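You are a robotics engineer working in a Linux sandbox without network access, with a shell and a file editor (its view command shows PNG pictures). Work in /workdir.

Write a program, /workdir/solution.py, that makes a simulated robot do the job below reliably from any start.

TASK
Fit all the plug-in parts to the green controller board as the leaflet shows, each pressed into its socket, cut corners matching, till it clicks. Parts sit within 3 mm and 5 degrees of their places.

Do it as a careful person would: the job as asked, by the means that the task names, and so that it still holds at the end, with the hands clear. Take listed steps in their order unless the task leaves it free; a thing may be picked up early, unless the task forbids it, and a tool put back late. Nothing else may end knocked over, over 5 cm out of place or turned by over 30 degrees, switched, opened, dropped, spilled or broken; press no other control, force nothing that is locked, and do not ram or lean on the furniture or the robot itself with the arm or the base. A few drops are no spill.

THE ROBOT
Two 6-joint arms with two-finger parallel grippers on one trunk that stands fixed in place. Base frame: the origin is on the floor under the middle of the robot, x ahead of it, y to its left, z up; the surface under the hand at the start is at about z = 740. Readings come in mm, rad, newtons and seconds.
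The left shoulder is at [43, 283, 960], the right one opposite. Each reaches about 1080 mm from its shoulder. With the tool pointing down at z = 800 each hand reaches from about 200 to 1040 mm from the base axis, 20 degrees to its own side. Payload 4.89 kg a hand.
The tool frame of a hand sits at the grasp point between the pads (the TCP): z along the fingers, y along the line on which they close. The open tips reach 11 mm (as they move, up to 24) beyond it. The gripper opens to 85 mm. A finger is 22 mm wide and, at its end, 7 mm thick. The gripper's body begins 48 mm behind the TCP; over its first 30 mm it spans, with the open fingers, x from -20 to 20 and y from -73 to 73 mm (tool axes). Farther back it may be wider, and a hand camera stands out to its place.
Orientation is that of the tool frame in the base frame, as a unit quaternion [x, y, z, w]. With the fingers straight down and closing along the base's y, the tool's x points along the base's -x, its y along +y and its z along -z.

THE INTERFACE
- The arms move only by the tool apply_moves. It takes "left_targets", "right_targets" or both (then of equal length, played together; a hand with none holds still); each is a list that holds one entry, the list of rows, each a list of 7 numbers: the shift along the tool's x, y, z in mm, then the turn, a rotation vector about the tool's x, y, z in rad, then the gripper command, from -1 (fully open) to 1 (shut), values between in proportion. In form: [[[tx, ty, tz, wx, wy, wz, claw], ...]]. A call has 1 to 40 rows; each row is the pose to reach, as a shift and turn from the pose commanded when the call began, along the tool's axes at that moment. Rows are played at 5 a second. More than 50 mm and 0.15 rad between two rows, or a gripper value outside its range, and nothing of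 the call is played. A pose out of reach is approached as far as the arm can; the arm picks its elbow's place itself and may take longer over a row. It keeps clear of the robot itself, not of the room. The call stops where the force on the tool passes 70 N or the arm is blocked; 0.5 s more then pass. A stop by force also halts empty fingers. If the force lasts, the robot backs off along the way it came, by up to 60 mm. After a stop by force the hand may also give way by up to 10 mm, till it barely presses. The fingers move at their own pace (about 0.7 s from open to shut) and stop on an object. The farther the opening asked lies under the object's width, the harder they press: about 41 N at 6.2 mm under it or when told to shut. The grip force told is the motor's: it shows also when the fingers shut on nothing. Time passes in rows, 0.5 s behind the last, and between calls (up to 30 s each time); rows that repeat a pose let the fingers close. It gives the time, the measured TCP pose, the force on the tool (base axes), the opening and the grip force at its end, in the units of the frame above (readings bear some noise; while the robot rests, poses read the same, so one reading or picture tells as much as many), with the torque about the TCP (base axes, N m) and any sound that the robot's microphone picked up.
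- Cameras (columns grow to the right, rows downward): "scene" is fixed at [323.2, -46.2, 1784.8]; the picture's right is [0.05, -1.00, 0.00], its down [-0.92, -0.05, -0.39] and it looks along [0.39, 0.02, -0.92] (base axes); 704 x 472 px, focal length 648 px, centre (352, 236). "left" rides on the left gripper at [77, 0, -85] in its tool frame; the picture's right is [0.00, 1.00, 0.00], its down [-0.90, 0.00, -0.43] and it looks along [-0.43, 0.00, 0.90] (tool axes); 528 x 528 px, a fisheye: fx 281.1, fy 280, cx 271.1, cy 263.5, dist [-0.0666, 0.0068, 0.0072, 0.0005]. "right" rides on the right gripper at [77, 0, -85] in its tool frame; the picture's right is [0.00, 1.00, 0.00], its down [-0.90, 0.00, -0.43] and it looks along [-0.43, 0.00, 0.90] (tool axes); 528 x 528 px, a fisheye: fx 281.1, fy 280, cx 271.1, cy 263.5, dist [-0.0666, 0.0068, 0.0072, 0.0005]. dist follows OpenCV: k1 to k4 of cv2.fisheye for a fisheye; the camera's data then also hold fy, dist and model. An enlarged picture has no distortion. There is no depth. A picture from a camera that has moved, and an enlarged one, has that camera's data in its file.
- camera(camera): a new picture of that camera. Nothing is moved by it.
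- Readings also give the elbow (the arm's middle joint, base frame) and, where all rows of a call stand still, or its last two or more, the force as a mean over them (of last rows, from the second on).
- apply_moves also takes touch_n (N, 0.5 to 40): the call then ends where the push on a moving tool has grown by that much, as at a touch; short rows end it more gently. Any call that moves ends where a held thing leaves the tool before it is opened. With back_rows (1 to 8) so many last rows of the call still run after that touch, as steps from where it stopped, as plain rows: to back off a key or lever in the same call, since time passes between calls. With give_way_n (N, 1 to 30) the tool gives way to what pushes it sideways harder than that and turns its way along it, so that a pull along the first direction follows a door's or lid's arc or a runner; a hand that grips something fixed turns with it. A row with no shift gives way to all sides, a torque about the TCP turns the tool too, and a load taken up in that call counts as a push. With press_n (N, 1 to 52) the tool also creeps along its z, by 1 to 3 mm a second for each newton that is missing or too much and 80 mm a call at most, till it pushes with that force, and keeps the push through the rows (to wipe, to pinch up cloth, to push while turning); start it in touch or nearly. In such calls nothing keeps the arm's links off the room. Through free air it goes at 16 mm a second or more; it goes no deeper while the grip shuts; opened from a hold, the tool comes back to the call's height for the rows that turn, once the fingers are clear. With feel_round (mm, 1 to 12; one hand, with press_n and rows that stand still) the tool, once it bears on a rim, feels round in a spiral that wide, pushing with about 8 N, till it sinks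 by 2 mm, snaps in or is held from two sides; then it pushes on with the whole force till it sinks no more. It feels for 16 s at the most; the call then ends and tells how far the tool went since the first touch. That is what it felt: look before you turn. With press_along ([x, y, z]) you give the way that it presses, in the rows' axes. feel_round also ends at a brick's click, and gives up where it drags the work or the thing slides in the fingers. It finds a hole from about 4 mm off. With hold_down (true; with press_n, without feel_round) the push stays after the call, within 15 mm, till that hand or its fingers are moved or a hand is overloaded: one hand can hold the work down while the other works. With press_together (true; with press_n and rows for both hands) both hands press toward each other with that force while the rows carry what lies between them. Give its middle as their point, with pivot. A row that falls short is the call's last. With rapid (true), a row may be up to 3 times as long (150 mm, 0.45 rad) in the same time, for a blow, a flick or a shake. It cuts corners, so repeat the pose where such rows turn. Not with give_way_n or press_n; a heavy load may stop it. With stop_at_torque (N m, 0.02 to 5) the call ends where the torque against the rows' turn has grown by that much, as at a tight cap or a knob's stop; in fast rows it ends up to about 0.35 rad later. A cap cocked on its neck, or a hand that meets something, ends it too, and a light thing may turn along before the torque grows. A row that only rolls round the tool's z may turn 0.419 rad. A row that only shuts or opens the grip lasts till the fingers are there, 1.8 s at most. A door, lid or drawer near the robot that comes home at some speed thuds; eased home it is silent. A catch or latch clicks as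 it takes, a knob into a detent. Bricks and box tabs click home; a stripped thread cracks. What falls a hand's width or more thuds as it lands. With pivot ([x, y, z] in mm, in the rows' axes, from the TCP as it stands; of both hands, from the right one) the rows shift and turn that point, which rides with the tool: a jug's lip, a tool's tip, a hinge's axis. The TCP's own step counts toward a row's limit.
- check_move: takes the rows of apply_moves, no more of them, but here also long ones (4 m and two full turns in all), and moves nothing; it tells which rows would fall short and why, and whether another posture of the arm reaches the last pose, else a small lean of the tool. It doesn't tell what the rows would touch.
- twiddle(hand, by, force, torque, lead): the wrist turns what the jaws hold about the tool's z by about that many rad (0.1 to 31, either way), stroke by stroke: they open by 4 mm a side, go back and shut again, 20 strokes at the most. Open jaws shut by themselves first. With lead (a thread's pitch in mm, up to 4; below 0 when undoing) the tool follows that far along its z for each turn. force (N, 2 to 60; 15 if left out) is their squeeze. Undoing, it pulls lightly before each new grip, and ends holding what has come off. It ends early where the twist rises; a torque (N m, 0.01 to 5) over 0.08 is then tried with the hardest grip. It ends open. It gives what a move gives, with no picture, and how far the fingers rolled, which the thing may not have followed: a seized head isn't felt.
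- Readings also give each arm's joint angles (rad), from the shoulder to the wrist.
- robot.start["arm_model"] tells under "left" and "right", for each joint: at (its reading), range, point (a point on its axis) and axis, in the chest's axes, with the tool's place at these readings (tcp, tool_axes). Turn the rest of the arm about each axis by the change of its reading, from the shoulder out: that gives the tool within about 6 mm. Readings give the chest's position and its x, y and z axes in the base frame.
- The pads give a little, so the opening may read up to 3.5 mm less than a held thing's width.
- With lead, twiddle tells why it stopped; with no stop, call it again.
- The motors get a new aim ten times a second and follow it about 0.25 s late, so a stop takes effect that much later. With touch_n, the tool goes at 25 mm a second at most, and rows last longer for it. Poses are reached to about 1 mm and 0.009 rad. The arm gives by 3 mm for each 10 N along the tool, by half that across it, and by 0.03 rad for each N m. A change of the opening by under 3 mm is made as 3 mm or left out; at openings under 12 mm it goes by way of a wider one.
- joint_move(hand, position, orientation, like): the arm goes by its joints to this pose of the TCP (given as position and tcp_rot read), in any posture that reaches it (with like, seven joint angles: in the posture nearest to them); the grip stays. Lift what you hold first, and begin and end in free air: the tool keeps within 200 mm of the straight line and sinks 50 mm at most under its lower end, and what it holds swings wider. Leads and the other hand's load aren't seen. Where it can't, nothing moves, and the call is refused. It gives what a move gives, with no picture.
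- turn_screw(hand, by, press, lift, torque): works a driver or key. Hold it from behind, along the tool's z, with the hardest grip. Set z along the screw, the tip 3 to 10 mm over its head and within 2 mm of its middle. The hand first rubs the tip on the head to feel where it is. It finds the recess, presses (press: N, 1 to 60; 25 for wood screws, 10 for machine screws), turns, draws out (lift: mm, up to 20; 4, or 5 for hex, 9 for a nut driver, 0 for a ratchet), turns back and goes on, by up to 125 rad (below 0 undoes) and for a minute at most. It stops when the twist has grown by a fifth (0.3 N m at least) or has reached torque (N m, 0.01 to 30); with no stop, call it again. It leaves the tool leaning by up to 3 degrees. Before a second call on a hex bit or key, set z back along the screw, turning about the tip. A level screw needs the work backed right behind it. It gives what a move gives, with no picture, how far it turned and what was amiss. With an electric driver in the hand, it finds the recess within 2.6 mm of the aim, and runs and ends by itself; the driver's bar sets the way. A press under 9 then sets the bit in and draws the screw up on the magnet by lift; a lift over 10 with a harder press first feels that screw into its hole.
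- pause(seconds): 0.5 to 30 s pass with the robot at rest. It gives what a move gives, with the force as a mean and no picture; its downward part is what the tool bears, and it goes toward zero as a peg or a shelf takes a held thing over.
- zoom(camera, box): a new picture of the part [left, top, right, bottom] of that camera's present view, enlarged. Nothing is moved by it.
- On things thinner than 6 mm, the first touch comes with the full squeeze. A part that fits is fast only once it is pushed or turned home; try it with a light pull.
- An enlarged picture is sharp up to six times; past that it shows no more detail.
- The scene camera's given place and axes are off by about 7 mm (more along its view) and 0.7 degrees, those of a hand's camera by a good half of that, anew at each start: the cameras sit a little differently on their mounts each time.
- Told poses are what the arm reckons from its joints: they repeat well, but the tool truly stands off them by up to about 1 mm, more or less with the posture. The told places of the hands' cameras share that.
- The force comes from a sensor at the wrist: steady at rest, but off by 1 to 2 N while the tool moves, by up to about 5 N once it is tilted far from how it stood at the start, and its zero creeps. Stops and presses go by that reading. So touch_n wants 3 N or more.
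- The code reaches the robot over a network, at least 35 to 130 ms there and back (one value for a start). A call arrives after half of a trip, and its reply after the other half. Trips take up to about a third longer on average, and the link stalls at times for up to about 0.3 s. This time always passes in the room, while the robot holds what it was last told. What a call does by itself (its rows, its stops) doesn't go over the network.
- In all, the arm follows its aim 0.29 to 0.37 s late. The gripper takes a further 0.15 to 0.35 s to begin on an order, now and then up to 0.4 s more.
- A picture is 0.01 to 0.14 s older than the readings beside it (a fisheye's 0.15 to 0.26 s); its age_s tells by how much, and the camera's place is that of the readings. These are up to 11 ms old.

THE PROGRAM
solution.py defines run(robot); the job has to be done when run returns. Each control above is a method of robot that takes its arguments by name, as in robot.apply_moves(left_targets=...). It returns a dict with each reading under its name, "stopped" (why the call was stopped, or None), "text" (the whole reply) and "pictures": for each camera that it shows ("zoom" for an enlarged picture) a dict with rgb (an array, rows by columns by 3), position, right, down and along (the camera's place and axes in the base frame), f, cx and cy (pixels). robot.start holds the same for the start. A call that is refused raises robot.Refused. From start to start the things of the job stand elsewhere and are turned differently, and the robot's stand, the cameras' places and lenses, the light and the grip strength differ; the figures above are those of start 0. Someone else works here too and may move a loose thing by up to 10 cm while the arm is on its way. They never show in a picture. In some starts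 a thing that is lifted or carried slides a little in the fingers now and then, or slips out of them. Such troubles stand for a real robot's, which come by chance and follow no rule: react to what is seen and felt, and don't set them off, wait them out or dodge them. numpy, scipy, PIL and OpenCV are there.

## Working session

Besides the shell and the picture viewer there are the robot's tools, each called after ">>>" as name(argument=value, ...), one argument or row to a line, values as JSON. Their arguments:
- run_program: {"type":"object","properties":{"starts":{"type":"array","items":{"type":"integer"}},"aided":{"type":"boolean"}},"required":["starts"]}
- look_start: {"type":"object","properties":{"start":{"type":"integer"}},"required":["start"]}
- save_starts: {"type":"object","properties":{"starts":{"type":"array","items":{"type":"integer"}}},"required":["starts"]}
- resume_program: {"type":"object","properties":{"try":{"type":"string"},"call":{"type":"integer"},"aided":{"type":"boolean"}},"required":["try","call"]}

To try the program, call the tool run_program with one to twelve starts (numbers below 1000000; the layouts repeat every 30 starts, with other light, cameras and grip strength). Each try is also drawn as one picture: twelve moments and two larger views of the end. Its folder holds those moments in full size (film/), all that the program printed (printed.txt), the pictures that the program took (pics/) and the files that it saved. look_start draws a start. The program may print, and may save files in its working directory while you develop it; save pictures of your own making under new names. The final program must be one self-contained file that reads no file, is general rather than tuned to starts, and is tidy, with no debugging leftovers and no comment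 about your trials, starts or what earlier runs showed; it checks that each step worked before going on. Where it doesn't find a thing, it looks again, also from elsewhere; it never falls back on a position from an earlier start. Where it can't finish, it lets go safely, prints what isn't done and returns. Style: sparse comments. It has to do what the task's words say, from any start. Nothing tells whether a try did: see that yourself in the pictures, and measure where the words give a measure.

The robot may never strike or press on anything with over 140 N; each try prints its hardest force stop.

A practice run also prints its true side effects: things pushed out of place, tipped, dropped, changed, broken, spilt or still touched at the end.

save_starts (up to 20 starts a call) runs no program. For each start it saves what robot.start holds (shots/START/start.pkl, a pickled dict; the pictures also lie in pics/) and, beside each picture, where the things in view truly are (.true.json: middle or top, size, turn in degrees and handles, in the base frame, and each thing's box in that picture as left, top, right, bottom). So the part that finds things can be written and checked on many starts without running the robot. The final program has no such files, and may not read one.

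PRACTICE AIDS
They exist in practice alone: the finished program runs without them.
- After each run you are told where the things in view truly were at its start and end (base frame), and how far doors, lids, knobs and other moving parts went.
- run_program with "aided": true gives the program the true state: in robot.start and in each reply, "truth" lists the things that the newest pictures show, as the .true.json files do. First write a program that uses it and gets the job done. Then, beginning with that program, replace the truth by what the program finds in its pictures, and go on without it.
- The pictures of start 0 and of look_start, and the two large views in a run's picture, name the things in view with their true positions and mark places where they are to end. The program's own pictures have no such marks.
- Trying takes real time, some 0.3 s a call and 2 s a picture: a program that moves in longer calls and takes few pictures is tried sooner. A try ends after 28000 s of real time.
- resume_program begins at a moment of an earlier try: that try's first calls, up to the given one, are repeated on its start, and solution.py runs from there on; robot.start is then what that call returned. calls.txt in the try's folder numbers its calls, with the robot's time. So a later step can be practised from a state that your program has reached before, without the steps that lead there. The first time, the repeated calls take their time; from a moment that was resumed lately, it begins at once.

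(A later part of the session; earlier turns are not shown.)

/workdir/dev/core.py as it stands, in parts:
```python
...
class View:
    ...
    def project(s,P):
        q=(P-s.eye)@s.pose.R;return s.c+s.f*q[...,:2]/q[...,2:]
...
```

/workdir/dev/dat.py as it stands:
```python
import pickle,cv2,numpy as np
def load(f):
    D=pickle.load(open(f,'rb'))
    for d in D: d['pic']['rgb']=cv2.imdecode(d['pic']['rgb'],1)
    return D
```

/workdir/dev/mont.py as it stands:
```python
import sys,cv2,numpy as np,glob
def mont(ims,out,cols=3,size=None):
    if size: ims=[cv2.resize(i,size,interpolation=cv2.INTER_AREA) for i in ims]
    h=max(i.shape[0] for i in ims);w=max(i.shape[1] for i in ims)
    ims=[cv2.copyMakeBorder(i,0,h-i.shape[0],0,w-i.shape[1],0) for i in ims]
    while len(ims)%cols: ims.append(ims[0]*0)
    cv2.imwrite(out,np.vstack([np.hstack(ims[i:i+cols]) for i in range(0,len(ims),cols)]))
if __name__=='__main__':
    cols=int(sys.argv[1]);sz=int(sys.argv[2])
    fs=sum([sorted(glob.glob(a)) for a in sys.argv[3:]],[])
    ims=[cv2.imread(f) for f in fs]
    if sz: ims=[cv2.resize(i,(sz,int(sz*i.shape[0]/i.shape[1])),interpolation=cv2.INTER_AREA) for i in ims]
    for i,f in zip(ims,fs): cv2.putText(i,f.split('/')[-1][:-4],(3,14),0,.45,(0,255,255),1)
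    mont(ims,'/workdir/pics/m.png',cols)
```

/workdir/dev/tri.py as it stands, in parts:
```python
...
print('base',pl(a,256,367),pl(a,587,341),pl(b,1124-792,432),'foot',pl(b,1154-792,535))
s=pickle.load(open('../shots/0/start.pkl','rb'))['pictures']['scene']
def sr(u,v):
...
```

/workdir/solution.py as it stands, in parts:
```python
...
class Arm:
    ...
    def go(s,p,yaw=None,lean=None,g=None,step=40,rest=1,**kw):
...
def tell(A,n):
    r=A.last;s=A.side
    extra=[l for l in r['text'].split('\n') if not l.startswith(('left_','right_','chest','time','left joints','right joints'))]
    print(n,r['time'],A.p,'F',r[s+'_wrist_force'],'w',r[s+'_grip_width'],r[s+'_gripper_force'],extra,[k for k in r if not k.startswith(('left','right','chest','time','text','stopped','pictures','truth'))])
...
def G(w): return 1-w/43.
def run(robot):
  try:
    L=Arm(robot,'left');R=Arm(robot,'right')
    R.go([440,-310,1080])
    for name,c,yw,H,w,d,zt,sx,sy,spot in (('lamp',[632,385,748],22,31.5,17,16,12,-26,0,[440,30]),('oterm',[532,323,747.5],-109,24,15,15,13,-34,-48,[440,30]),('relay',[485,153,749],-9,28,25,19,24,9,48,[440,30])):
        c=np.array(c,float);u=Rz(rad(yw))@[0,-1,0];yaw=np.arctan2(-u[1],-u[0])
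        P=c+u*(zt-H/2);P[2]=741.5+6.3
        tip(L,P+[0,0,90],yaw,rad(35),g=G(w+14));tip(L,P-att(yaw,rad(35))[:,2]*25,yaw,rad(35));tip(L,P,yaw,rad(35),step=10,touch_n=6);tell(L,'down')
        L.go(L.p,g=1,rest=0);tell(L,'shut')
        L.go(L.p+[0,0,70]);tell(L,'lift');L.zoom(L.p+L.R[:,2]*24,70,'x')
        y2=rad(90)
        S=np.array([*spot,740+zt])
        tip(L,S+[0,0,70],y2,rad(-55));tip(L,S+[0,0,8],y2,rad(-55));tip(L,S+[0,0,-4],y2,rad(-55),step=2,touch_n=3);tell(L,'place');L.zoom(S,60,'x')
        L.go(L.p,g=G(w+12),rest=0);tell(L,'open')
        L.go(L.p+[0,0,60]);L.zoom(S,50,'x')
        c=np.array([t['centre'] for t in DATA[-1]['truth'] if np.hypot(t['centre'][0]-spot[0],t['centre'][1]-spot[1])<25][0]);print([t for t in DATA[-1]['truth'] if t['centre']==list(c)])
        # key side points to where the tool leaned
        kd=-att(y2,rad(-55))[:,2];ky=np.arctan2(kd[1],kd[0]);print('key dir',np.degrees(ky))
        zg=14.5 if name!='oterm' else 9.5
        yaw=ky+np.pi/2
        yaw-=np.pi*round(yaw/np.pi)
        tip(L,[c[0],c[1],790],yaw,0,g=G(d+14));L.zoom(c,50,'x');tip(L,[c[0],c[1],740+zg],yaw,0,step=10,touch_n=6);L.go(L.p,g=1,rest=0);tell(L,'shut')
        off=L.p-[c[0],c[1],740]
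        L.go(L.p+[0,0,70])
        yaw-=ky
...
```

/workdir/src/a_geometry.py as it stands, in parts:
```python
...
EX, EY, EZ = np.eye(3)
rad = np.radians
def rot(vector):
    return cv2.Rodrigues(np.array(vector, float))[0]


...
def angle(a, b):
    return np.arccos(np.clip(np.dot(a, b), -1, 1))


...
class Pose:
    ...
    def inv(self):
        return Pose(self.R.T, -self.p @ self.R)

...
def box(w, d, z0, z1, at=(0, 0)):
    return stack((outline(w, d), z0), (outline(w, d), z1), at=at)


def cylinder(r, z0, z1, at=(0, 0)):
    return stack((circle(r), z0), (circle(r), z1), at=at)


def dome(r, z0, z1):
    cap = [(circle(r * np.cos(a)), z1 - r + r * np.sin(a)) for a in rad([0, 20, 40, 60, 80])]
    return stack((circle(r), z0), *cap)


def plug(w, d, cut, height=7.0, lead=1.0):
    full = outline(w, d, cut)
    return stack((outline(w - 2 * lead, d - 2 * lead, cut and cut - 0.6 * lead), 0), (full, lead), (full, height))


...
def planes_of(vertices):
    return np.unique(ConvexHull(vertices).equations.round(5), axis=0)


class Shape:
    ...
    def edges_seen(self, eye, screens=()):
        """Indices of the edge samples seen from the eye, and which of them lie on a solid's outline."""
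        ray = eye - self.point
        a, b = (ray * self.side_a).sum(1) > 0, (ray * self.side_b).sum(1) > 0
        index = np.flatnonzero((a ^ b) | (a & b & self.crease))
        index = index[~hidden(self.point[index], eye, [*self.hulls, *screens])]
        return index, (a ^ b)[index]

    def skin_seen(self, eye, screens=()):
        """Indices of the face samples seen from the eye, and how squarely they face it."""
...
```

```bash
cd /workdir; cut -c1-330 runs/009_start0/printed.txt | sed 's/the force on the tool changed by as much as was asked; the commanded pose now lies on the row.s line, as far along as the tool got/TOUCH/'; python3 dev/mont.py 7 250 'runs/009_start0/pics/*zoom.png'
```

```text
down 9.7 [636.4 375.5 767.8] F [-1.1, 1.0, -0.8] w 30.8 0.1 [] []
shut 11.4 [636.5 375.5 767.9] F [-1.3, 0.5, -0.4] w 16.8 40.8 [] []
lift 12.8 [636.6 375.3 837.5] F [-0.9, -0.1, -1.3] w 16.8 40.7 [] []
place 19.6 [439.7  49.8 766. ] F [1.0, -1.2, 3.1] w 16.8 40.8 ["stopped in row 6 (left hand): TOUCH"] []
open 21.3 [439.7  49.8 766.1] F [0.7, -0.9, 2.6] w 28.8 0.0 [] []
[{'name': 'red lamp board', 'centre': [440.0, 30.0, 756.0], 'size': [17.0, 16.0, 31.0], 'yaw': 0.0, 'tilt': 0, 'foot_top_z': [740.0, 771.0]}]
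key dir 89.99999999999999
shut 30.9 [439.9  30.1 778.3] F [0.1, 0.2, 0.4] w 15.2 40.4 [] []
hover [662.23  35.37 805.5 ] 37.1 [662.   35.2 809.5] F [0.4, 0.2, -0.2] w 15.2 40.7 [] []
touch 38.9 [661.4  35.6 804.6] F [0.0, -0.3, 0.5] w 15.2 40.7 ["stopped in row 6 (left hand): TOUCH"] []
press15 40.7 [661.6  36.  799.2] F [-2.8, 3.9, 9.7] w 15.2 41.0 ['heard: snap'] ['heard']
press30 42.5 [661.8  36.1 799.2] F [-8.1, 6.6, 28.9] w 15.2 40.8 [] []
press45 44.3 [661.7  35.5 796.9] F [-12.3, 8.2, 43.2] w 15.2 40.3 [] []
open 47.3 [662.5  35.5 783.4] F [-0.4, 2.2, 13.8] w 24.4 0.6 [] []
[{'name': 'red lamp board', 'centre': [662.0, 36.0, 777.0], 'size': [17.0, 16.0, 31.0], 'yaw': -90.0, 'tilt': 0, 'foot_top_z': [761.0, 793.0]}]
down 56.0 [518.1 327.8 766.6] F [0.1, -1.6, 1.6] w 28.8 0.0 [] []
shut 57.7 [518.1 327.8 766.6] F [-0.3, -1.6, 1.8] w 15.2 40.7 [] []
lift 59.0 [518.2 327.9 837. ] F [0.6, -1.2, 0.8] w 15.2 40.8 [] []
place 67.2 [439.9  48.9 766.6] F [1.9, -0.8, 3.2] w 15.2 40.9 ["stopped in row 7 (left hand): TOUCH"] []
open 68.9 [439.9  48.9 766.6] F [1.2, -0.9, 2.6] w 27.1 0.0 [] []
[{'name': 'orange terminal block', 'centre': [440.0, 30.0, 752.0], 'size': [15.0, 15.0, 24.0], 'yaw': 0.0, 'tilt': 0, 'foot_top_z': [740.0, 764.0]}]
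key dir 89.99999999999999
shut 78.7 [439.7  30.  773.6] F [0.5, -0.3, 0.3] w 14.7 40.6 [] []
hover [614.13  43.57 800.8 ] 84.8 [613.7  42.9 804.8] F [0.0, 0.1, -0.7] w 14.7 40.6 [] []
touch 86.7 [614.3  43.1 800.4] F [-0.7, -0.1, 0.9] w 14.7 40.6 ["stopped in row 6 (left hand): TOUCH"] []
press15 88.4 [613.9  43.4 800.3] F [-4.0, 2.5, 15.1] w 14.7 40.9 [] []
press30 90.2 [613.9  43.3 800.2] F [-7.8, 4.4, 28.7] w 14.7 40.7 [] []
press45 92.0 [614.   43.4 800.1] F [-11.9, 6.9, 44.2] w 14.7 40.9 [] []
open 94.5 [614.8  43.5 783.6] F [-0.7, 0.6, 7.9] w 22.8 0.1 [] []
[{'name': 'orange terminal block', 'centre': [614.0, 44.0, 774.0], 'size': [15.0, 15.0, 24.0], 'yaw': -91.0, 'tilt': 0, 'foot_top_z': [762.0, 786.0]}]
down 105.1 [481.  130.2 768.1] F [-1.5, -0.3, -0.9] w 38.9 0.1 [] []
shut 106.8 [481.1 130.1 768.2] F [-1.2, -0.6, -0.3] w 19.1 41.1 [] []
lift 108.2 [481.8 129.4 837.9] F [-0.8, 0.0, -1.0] w 19.1 41.5 [] []
place 115.2 [439.6  49.8 777. ] F [1.1, -0.7, 3.2] w 18.9 41.2 ["stopped in row 7 (left hand): TOUCH"] []
open 117.0 [439.5  49.8 777. ] F [1.1, -0.6, 2.9] w 36.8 0.0 [] []
[{'name': 'blue relay board', 'centre': [439.0, 32.0, 754.0], 'size': [25.0, 19.0, 28.0], 'yaw': 0.0, 'tilt': 0, 'foot_top_z': [740.0, 768.0]}]
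key dir 89.99999999999999
shut 126.5 [438.8  32.1 778.3] F [-0.1, -0.1, -0.2] w 15.6 40.7 [] []
hover [7.1023e+02 4.7000e-01 8.0550e+02] 132.7 [7.105e+02 4.000e-01 8.093e+02] F [-0.2, -0.9, 0.0] w 15.6 40.4 [] []
touch 134.5 [7.103e+02 7.000e-01 8.048e+02] F [0.3, 0.2, 1.1] w 15.6 40.8 ["stopped in row 6 (left hand): TOUCH"] []
press15 136.3 [7.100e+02 8.000e-01 8.047e+02] F [-4.4, 2.8, 14.2] w 15.6 40.5 [] []
press30 138.1 [709.9   1.  804.6] F [-9.1, 5.6, 29.7] w 15.6 40.8 [] []
press45 139.9 [710.1   1.  796.9] F [-4.7, 1.2, 3.0] w 15.6 40.9 ['heard: snap', 'stops so far: 1, the hardest at 75 N', 'stopped in row 5 (left hand): the force on the tool passed its limit at 75 N (the readings are from after the stop); the commanded pose is now the measured one'] ['heard', 'stops so far']
open 142.0 [711.    1.1 796. ] F [-0.4, -0.2, -0.2] w 26.5 0.1 ['stops so far: 1, the hardest at 75 N'] ['stops so far']
[{'name': 'blue relay board', 'centre': [710.0, 1.0, 775.0], 'size': [25.0, 19.0, 28.0], 'yaw': -90.0, 'tilt': 0, 'foot_top_z': [761.0, 789.0]}]
```

View /workdir/pics/m.png

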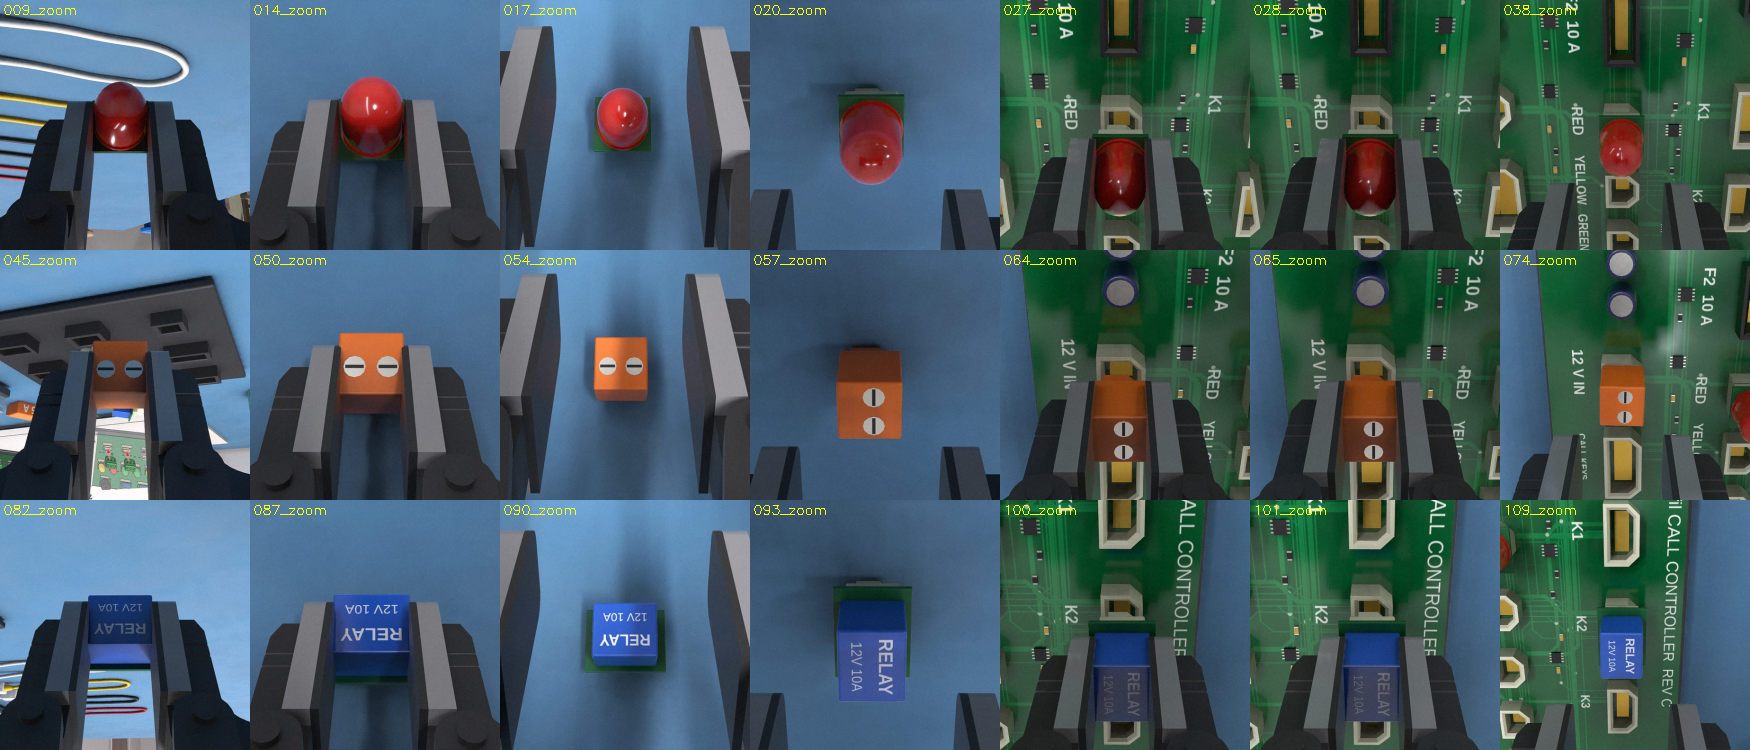

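```bash
cd /workdir; grep -n -E "^[0-9]+ 8[3-6]\." runs/009_start0/calls.txt; python3 - <<'E'
s=open('runs/009_start0/solution.py').read()
s=s[:s.index('def run(robot)')]+'''
def run(robot):
    L=Arm(robot,'left');L.g=1;L.yaw=-np.pi/2
    print(L.R.round(2))
    K=np.array([614.13,43.57,800.8])
    for dx in (-1,-.5,0,.5,1):
        row=[]
        for dy in (-1,-.5,0,.5,1):
            L.go(K+[dx,dy,2.5]);L.go(K+[dx,dy,-3],step=1.5,touch_n=4)
            row.append('%5.1f %4.1f %4.1f'%tuple(L.p-K))
            L.go(L.p+[0,0,5],rest=0)
        print(' | '.join(row))
    for dx,dy in ((1.5,0),(0,-2),(-1.5,1.5)):
        L.go(K+[dx,dy,2.5]);L.go(K+[dx,dy,-3],step=1.5,touch_n=4);tell(L,'touch')
        L.go(L.p,press_n=12,feel_round=3,rest=1);tell(L,'feel')
        L.go(L.p+[0,0,25],step=5);tell(L,'up')
'''
open('solution.py','w').write(s)
E
```

```text
49:49 83.6 s apply_moves
50:50 84.8 s apply_moves
51:51 84.9 s zoom
52:52 84.9 s zoom
53:53 86.7 s apply_moves
```

>>> resume_program(
  try="009_start0",
  call=50,
)

```text
start 0: the program ran to its end; ended at 215 s after 87 calls; force stops 0; side effects: ctl supply is still touched; picture: runs/010_start0/film.png
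truly, at the start (base frame, mm): grey timer module middle [713.0, -333.0, 752.0], turned 10.0 degrees; blue relay board middle [724.0, -433.0, 749.0], turned 115.0 degrees; blue relay board middle [485.0, 153.0, 749.0], turned -9.0 degrees; blue relay board middle [802.0, 235.0, 749.0], turned -24.0 degrees; black buzzer board middle [800.0, 190.0, 753.0], turned -1.0 degrees; orange fuse carrier middle [793.0, 129.0, 746.0], turned -155.0 degrees; red fuse carrier middle [503.0, -91.0, 746.0], turned -6.0 degrees; red lamp board middle [632.0, 385.0, 748.0], turned 22.0 degrees; yellow lamp board middle [929.0, -189.0, 748.0], turned 28.0 degrees; green lamp board middle [828.0, 417.0, 748.0], turned 129.0 degrees; green lamp board middle [803.0, 50.0, 748.0], turned 10.0 degrees; red lamp board middle [575.0, -199.0, 748.0], turned 86.0 degrees; yellow lamp board middle [664.0, 266.0, 755.0], turned 155.0 degrees; white coding block middle [682.0, -266.0, 753.0], turned -79.0 degrees; orange terminal block middle [532.0, 323.0, 747.0], turned -109.0 degrees; grey terminal block middle [499.0, -225.0, 747.0], turned -69.0 degrees
truly, at the end (base frame, mm): grey timer module middle [713.0, -333.0, 752.0], turned 10.0 degrees; blue relay board middle [724.0, -433.0, 749.0], turned 115.0 degrees; blue relay board middle [485.0, 153.0, 749.0], turned -9.0 degrees; blue relay board middle [802.0, 235.0, 749.0], turned -24.0 degrees; black buzzer board middle [800.0, 190.0, 753.0], turned -1.0 degrees; orange fuse carrier middle [793.0, 129.0, 746.0], turned -155.0 degrees; red fuse carrier middle [503.0, -91.0, 746.0], turned -6.0 degrees; red lamp board middle [662.0, 36.0, 777.0], turned -90.0 degrees; yellow lamp board middle [929.0, -189.0, 748.0], turned 28.0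 degrees; green lamp board middle [828.0, 417.0, 748.0], turned 129.0 degrees; green lamp board middle [803.0, 50.0, 748.0], turned 10.0 degrees; red lamp board middle [575.0, -199.0, 748.0], turned 86.0 degrees; yellow lamp board middle [664.0, 266.0, 755.0], turned 155.0 degrees; white coding block middle [682.0, -266.0, 753.0], turned -79.0 degrees; orange terminal block middle [615.0, 44.0, 799.0], turned -90.0 degrees; grey terminal block middle [499.0, -225.0, 747.0], turned -69.0 degrees
[[ 0.    1.    0.  ]
 [ 1.    0.   -0.01]
 [-0.01  0.   -1.  ]]
 -0.7 -0.2 -0.4 |  -0.8 -0.3 -0.4 |  -0.5  0.2 -1.1 |  -0.9  0.3 -1.3 |  -0.7  0.9 -1.1
 -0.5 -0.7  0.3 |  -0.5 -0.8  0.2 |  -0.6  0.0 -1.0 |  -0.4  0.2 -0.9 |  -0.7  0.7 -3.1
  0.2 -1.0  0.2 |   0.1 -0.1 -0.8 |   0.7 -0.1  0.0 |  -0.3  0.4 -1.0 |   0.4  0.3 -0.9
  0.4 -0.8  0.2 |   0.6  0.0 -0.3 |   0.3  0.0 -0.8 |   0.3  0.8 -0.6 |   0.2  1.0 -0.6
  1.2 -1.1  0.7 |   1.1 -0.2  0.2 |   0.9 -0.2 -0.1 |   1.0  0.5 -0.1 |   0.6  0.6 -0.2
touch 182.4 [615.7  44.1 801. ] F [0.0, 0.1, 0.8] w 14.7 40.9 ["stopped in row 5 (left hand): the force on the tool changed by as much as was asked; the commanded pose now lies on the row's line, as far along as the tool got"] []
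feel 187.4 [614.2  44.  795.8] F [-0.1, -0.2, 1.4] w 14.7 41.0 ['the left tool went since the first touch: [-1.3, 0.1, -5.2]', 'stopped in row 2 (left hand): it sank and bears again, or is held from two sides; the commanded pose is now the measured one'] ['the left tool went since the first touch']
up 189.4 [614.1  43.9 821. ] F [0.0, -0.5, -0.6] w 14.7 41.0 [] []
touch 192.1 [614.5  42.3 801.3] F [-0.3, -0.3, -0.2] w 14.7 41.6 ["stopped in row 4 (left hand): the force on the tool changed by as much as was asked; the commanded pose now lies on the row's line, as far along as the tool got"] []
feel 198.9 [613.7  44.1 795.6] F [0.0, -1.3, 2.7] w 14.7 41.2 ['the left tool went since the first touch: [-0.7, 2.0, -5.5]', 'stopped in row 2 (left hand): it sank and bears again, or is held from two sides; the commanded pose is now the measured one'] ['the left tool went since the first touch']
up 200.9 [614.2  43.9 820.6] F [0.4, -0.5, -0.1] w 14.7 41.6 [] []
touch 204.1 [613.2  44.8 800. ] F [1.1, -0.6, 0.6] w 14.7 41.2 ["stopped in row 5 (left hand): the force on the tool changed by as much as was asked; the commanded pose now lies on the row's line, as far along as the tool got"] []
feel 212.5 [614.7  44.2 795.9] F [-0.5, -0.7, 0.9] w 14.7 40.9 ['the left tool went since the first touch: [0.9, -0.1, 0.1]', 'stopped in row 2 (left hand): it sank and bears again, or is held from two sides; the commanded pose is now the measured one'] ['the left tool went since the first touch']
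up 214.7 [614.8  44.2 820.5] F [0.0, 0.2, -0.6] w 14.7 41.5 [] []
```

```bash
cd /workdir; cut -c1-420 runs/010_start0/printed.txt | sed 's/the force on the tool changed by as much as was asked; the commanded pose now lies on the row.s line, as far along as the tool got/TOUCH/' | head -12
```

```text
[[ 0.    1.    0.  ]
 [ 1.    0.   -0.01]
 [-0.01  0.   -1.  ]]
 -0.7 -0.2 -0.4 |  -0.8 -0.3 -0.4 |  -0.5  0.2 -1.1 |  -0.9  0.3 -1.3 |  -0.7  0.9 -1.1
 -0.5 -0.7  0.3 |  -0.5 -0.8  0.2 |  -0.6  0.0 -1.0 |  -0.4  0.2 -0.9 |  -0.7  0.7 -3.1
  0.2 -1.0  0.2 |   0.1 -0.1 -0.8 |   0.7 -0.1  0.0 |  -0.3  0.4 -1.0 |   0.4  0.3 -0.9
  0.4 -0.8  0.2 |   0.6  0.0 -0.3 |   0.3  0.0 -0.8 |   0.3  0.8 -0.6 |   0.2  1.0 -0.6
  1.2 -1.1  0.7 |   1.1 -0.2  0.2 |   0.9 -0.2 -0.1 |   1.0  0.5 -0.1 |   0.6  0.6 -0.2
touch 182.4 [615.7  44.1 801. ] F [0.0, 0.1, 0.8] w 14.7 40.9 ["stopped in row 5 (left hand): TOUCH"] []
feel 187.4 [614.2  44.  795.8] F [-0.1, -0.2, 1.4] w 14.7 41.0 ['the left tool went since the first touch: [-1.3, 0.1, -5.2]', 'stopped in row 2 (left hand): it sank and bears again, or is held from two sides; the commanded pose is now the measured one'] ['the left tool went since the first touch']
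up 189.4 [614.1  43.9 821. ] F [0.0, -0.5, -0.6] w 14.7 41.0 [] []
touch 192.1 [614.5  42.3 801.3] F [-0.3, -0.3, -0.2] w 14.7 41.6 ["stopped in row 4 (left hand): TOUCH"] []
```

```bash
cd /workdir/src; cat > b_models.py <<'E'
class Kind(Shape):
    """A plug-in part. Its frame: origin in the middle, z up when fitted, cut corners toward +y."""

    def __init__(self, name, solids, marks=(), keyed=True):
        drop = EZ * max(v[:, 2].max() for _, v in solids) / 2
        super().__init__([(m, v - drop) for m, v in solids], [(m, v - drop) for m, v in marks])
        self.name, self.keyed = name, keyed
        self.material = np.array([MATERIALS.index(m) for m, _ in solids])
        self.colour = solids[-1][0]
        self.foot = -drop
        self.shoulder = self.solids[-1][1][:, 2].min()
        self.rests = self.resting_normals()
        self.sights = {}

    def resting_normals(self):
        """For each side of the part, its up direction when it lies on that side."""
        planes = planes_of(self.corners)
        rests = []
        for down in (-EY, EY, -EX, EX, -EZ, EZ):
            reach = planes[:, :3] @ down
            rests.append(-planes[np.argmin(np.where(reach > 0.01, -planes[:, 3] / np.maximum(reach, 0.01), np.inf)), :3])
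        return rests


def block(name, colour, size, foot, cut, marks=()):
    solids = [(colour, plug(*foot, cut)), (colour, box(*size[:2], PLUG, size[2]))]
    return Kind(name, solids, [('mark', m) for m in marks], keyed=cut > 0)


def terminal(name, colour, ways):
    width = 7.6 * ways
    screws = [cylinder(2.7, 23.9, 24.2, at=(7.6 * (i + 0.5) - width / 2, 0)) for i in range(ways)]
    return block(name, colour, (width, 14.8, 24), (width - 4.5, 10.5), 3, screws)


def module(name, colour, pcb, foot, cut, body, marks=()):
    solids = [('cream', plug(*foot, cut)), ('cream', box(foot[0] + 4.5, foot[1] + 4.3, PLUG, 11)),
              ('pcb', box(*pcb, 11, 12.5)), (colour, body)]
    return Kind(name, solids, [('mark', m) for m in marks])


def lamp(colour):
    return module(colour + ' lamp', colour, (17, 16), (10.5, 8.5), 2.6, dome(7.3, 12.5, 31.5))


MATERIALS = ['table', 'grey', 'white', 'black', 'cream', 'pcb', 'green', 'red', 'orange', 'yellow', 'blue']
PLUG = 7.0
KINDS = {k.name: k for k in [
    block('timer', 'grey', (39.8, 14.6, 32.6), (35.4, 10.5), 3, [cylinder(4, 32.5, 33.6, at=(12.3, 0))]),
    module('buzzer', 'black', (25, 24), (14.5, 10.5), 3, cylinder(11.5, 12.5, 25.7),
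           [box(4.2, 0.9, 25.6, 25.8, at=(7, 0)), box(0.9, 4.2, 25.6, 25.8, at=(7, 0))]),
    module('relay', 'blue', (25, 19), (18.5, 8.5), 2.6, box(18.8, 15.4, 12.5, 27.9)),
    block('orange fuse', 'orange', (25.9, 11.6, 24), (21.4, 7.4), 0),
    block('red fuse', 'red', (25.9, 11.6, 24), (21.4, 7.4), 0),
    lamp('red'), lamp('yellow'), lamp('green'),
    block('coding block', 'white', (14.9, 12.6, 24.9), (10.5, 8.5), 0),
    terminal('orange terminal', 'orange', 2), terminal('grey terminal', 'grey', 4), terminal('green terminal', 'green', 3)]}

# The leaflet's steps in order: socket label, part, and the socket's place on the board
# (x to the right, y toward the cut corners, z = 0 at the sockets' rims).
PLAN = [
    ('BZ1', 'buzzer', 96, 48), ('TIMER', 'timer', -88, 48),
    ('K1', 'relay', -30, 48), ('K2', 'relay', 9, 48), ('K3', 'relay', 48, 48),
    ('F2', 'red fuse', -64, 0), ('F1', 'orange fuse', -102, 0),
    ('GREEN 1', 'green lamp', 28, 0), ('GREEN 2', 'green lamp', 55, 0),
    ('YELLOW 1', 'yellow lamp', 1, 0), ('YELLOW 2', 'yellow lamp', 109, 0),
    ('RED 1', 'red lamp', -26, 0), ('RED 2', 'red lamp', 82, 0),
    ('CALL KEYS', 'grey terminal', 6, -48), ('12 V IN', 'orange terminal', -34, -48), ('CODE', 'coding block', -106, -48),
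    ('OUT A', 'green terminal', 54, -48), ('OUT B', 'green terminal', 98, -48)]


E
cd ../dev; cat > cols.py <<'E'
from core import *
exec(open('../src/b_models.py').read())
import json,glob
for k in KINDS.values(): print(k.name,len(k.point),len(k.skin),[int(np.degrees(angle(r,EZ))) for r in k.rests],end='; ')
print()
def kind_of(n):
    for k in KINDS:
        if all(w in n for w in k.split()): return KINDS[k]
def feat(c):
    l=np.log(c+3.);return np.c_[l[:,0]-l[:,1],l[:,2]-l[:,1],np.log(c.mean(1)+3)]
for s in (0,6,7):
    D=[d for d in load(f'../runs/008_start{s}/data.pkl') if d['tag']=='part']
    for side in('left','right'):
        S={};tb=[]
        for d in D:
            if d['side']!=side: continue
            v=View(d['pic']);px=feat(v.rgb[::8,::8].reshape(-1,3).astype(float));m=(px[:,1]-px[:,0]>.35)&(px[:,1]<.55)
            if m.mean()>.5: tb.append(np.median(px[m],0))
            t=d['t']
            if 'yaw' not in t: continue
            k=kind_of(t['name']);F=Pose(rot([0,0,rad(t['yaw'])])@rot([rad(t['tilt']),0,0]),t['centre'])
            idx,fa=k.skin_seen(F.inv()(v.eye));e,_=k.edges_seen(F.inv()(v.eye))
            # coarse shift by edge strength
            g=np.hypot(cv2.Sobel(v.log,-1,1,0),cv2.Sobel(v.log,-1,0,1)).sum(2).clip(0,1);g=cv2.GaussianBlur(g,(0,0),2);u=v.project(F(k.point[e])).round().astype(int)
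            best=max(((g[(u[:,1]+j).clip(0,527),(u[:,0]+i).clip(0,527)].sum(),i,j) for i in range(-60,61,2) for j in range(-60,61,2)))
            u=(v.project(F(k.skin[idx]))+best[1:]).round().astype(int).clip(0,527);c=feat(v.rgb[u[:,1],u[:,0]].astype(float))
            for o in set(k.skin_owner[idx]):
                mm=k.solids[o][0];mm+={'timer':'T','green lamp':'L'}.get(k.name,'')*(mm==k.colour)
                S.setdefault(mm,[]).append(c[k.skin_owner[idx]==o])
        tb=np.array(tb);t0=np.median(tb,0);print(s,side,'table',t0,tb.std(0))
        print('   ',' | '.join('%s %.2f %.2f %.1f ~%.2f %.2f'%(m,*(np.median(np.vstack(c),0)-t0),*(np.diff(np.percentile(np.vstack(c),[16,84],axis=0),axis=0)[0,:2]/2)) for m,c in sorted(S.items())))
print('table / paper chroma in start pictures')
for s in range(10):
    d=pickle.load(open(f'../shots/{s}/start.pkl','rb'));o=[]
    for c in('left','right'):
        px=feat(d['pictures'][c]['rgb'][40:300:3,100:430:3].reshape(-1,3).astype(float));m=(px[:,1]-px[:,0]>.3)&(px[:,1]<.6)&(px[:,1]>0);o.append(np.median(px[m],0))
    print(s,*o,end=' ; ')
E
python3 cols.py
```

```text
timer 576 5238 [90, 90, 90, 90, 0, 180]; buzzer 822 4530 [92, 92, 94, 94, 0, 180]; relay 608 4213 [96, 96, 101, 101, 0, 180]; orange fuse 346 2560 [90, 90, 90, 90, 0, 180]; red fuse 346 2560 [90, 90, 90, 90, 0, 180]; red lamp 873 2659 [93, 93, 95, 95, 0, 180]; yellow lamp 873 2659 [93, 93, 95, 95, 0, 180]; green lamp 873 2659 [93, 93, 95, 95, 0, 180]; coding block 260 1781 [90, 90, 90, 90, 0, 180]; orange terminal 404 1925 [90, 90, 90, 90, 0, 180]; grey terminal 650 3405 [90, 90, 90, 90, 0, 180]; green terminal 526 2663 [90, 90, 90, 90, 0, 180]; 
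0 left table [-0.37  0.26  4.42] [0.01 0.   0.06]
    black 0.29 -0.19 -0.8 ~0.23 0.11 | blue -0.11 0.38 -0.1 ~0.22 0.11 | cream 0.35 -0.36 0.3 ~0.04 0.05 | greenL -0.62 -0.86 -0.2 ~0.35 0.36 | orange 0.99 -0.72 0.1 ~0.17 0.36 | pcb -0.28 -0.54 -0.7 ~0.32 0.31 | red 1.43 -0.16 -0.2 ~0.42 0.15 | yellow 0.61 -1.53 0.5 ~0.03 0.81
0 right table [-0.34  0.24  4.76] [0.03 0.01 0.09]
    blue -0.23 0.46 -0.2 ~0.15 0.09 | cream 0.36 -0.35 0.2 ~0.04 0.04 | grey 0.35 -0.20 0.2 ~0.07 0.06 | greyT 0.36 -0.23 0.3 ~0.01 0.01 | pcb -0.37 -0.52 -0.7 ~0.39 0.24 | red 1.51 -0.25 -0.1 ~0.39 0.15 | white 0.39 -0.26 0.7 ~0.02 0.01 | yellow 0.60 -1.38 0.1 ~0.10 0.57
6 left table [-0.36  0.23  4.92] [0.01 0.01 0.05]
    black 0.13 -0.21 -1.0 ~0.24 0.09 | blue -0.24 0.46 -0.3 ~0.25 0.14 | cream 0.34 -0.33 0.2 ~0.04 0.06 | greenL -0.70 -0.83 -0.4 ~0.39 0.39 | orange 0.92 -0.71 -0.1 ~0.17 0.38 | pcb -0.30 -0.51 -0.8 ~0.32 0.31 | red 1.27 -0.25 -0.1 ~0.39 0.14 | yellow 0.57 -1.11 0.1 ~0.08 0.46
6 right table [-0.39  0.22  4.95] [0.01 0.01 0.09]
    blue -0.20 0.39 -0.2 ~0.15 0.13 | cream 0.37 -0.32 0.3 ~0.06 0.06 | greenL -0.67 -0.82 -0.3 ~0.46 0.47 | grey 0.36 -0.19 0.2 ~0.10 0.07 | greyT 0.37 -0.21 0.2 ~0.02 0.03 | pcb -0.36 -0.52 -0.6 ~0.31 0.36 | red 1.51 -0.12 -0.2 ~0.73 0.16 | white 0.39 -0.22 0.6 ~0.04 0.03 | yellow 0.57 -1.26 0.1 ~0.22 0.76
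7 left table [-0.36  0.17  4.54] [0.01 0.   0.04]
    black 0.33 -0.22 -0.8 ~0.22 0.08 | blue -0.10 0.28 -0.5 ~0.21 0.10 | cream 0.33 -0.34 0.3 ~0.05 0.06 | greenL -0.76 -0.98 -0.4 ~0.45 0.20 | orange 0.93 -0.62 -0.1 ~0.17 0.33 | pcb -0.19 -0.44 -0.7 ~0.37 0.33 | red 1.53 -0.18 -0.2 ~0.58 0.16 | yellow 0.57 -1.19 0.1 ~0.20 0.60
7 right table [-0.37  0.2   4.67] [0.01 0.   0.06]
    blue -0.27 0.48 -0.2 ~0.19 0.09 | cream 0.36 -0.35 0.2 ~0.03 0.04 | greenL -0.81 -0.96 -0.3 ~0.30 0.26 | grey 0.34 -0.19 0.1 ~0.07 0.06 | greyT 0.36 -0.22 0.4 ~0.04 0.04 | pcb -0.25 -0.50 -0.6 ~0.42 0.30 | red 1.57 -0.31 -0.0 ~0.22 0.14 | white 0.39 -0.25 0.6 ~0.01 0.01 | yellow 0.61 -1.71 0.2 ~0.02 0.56
table / paper chroma in start pictures
0 [-0.35  0.24  4.89] [-0.33  0.24  4.73] ; 1 [-0.36  0.22  4.81] [-0.4   0.23  4.91] ; 2 [-0.38  0.2   4.89] [-0.4   0.21  4.77] ; 3 [-0.35  0.15  5.14] [-0.35  0.16  5.09] ; 4 [-0.34  0.18  4.98] [-0.36  0.18  4.98] ; 5 [-0.34  0.16  5.1 ] [-0.41  0.18  4.97] ; 6 [-0.34  0.21  5.21] [-0.37  0.21  4.97] ; 7 [-0.37  0.17  4.88] [-0.35  0.19  4.78] ; 8 [-0.32  0.15  4.78] [-0.34  0.17  4.72] ; 9 [-0.32  0.16  4.94] [-0.35  0.19  4.83] ; 
```

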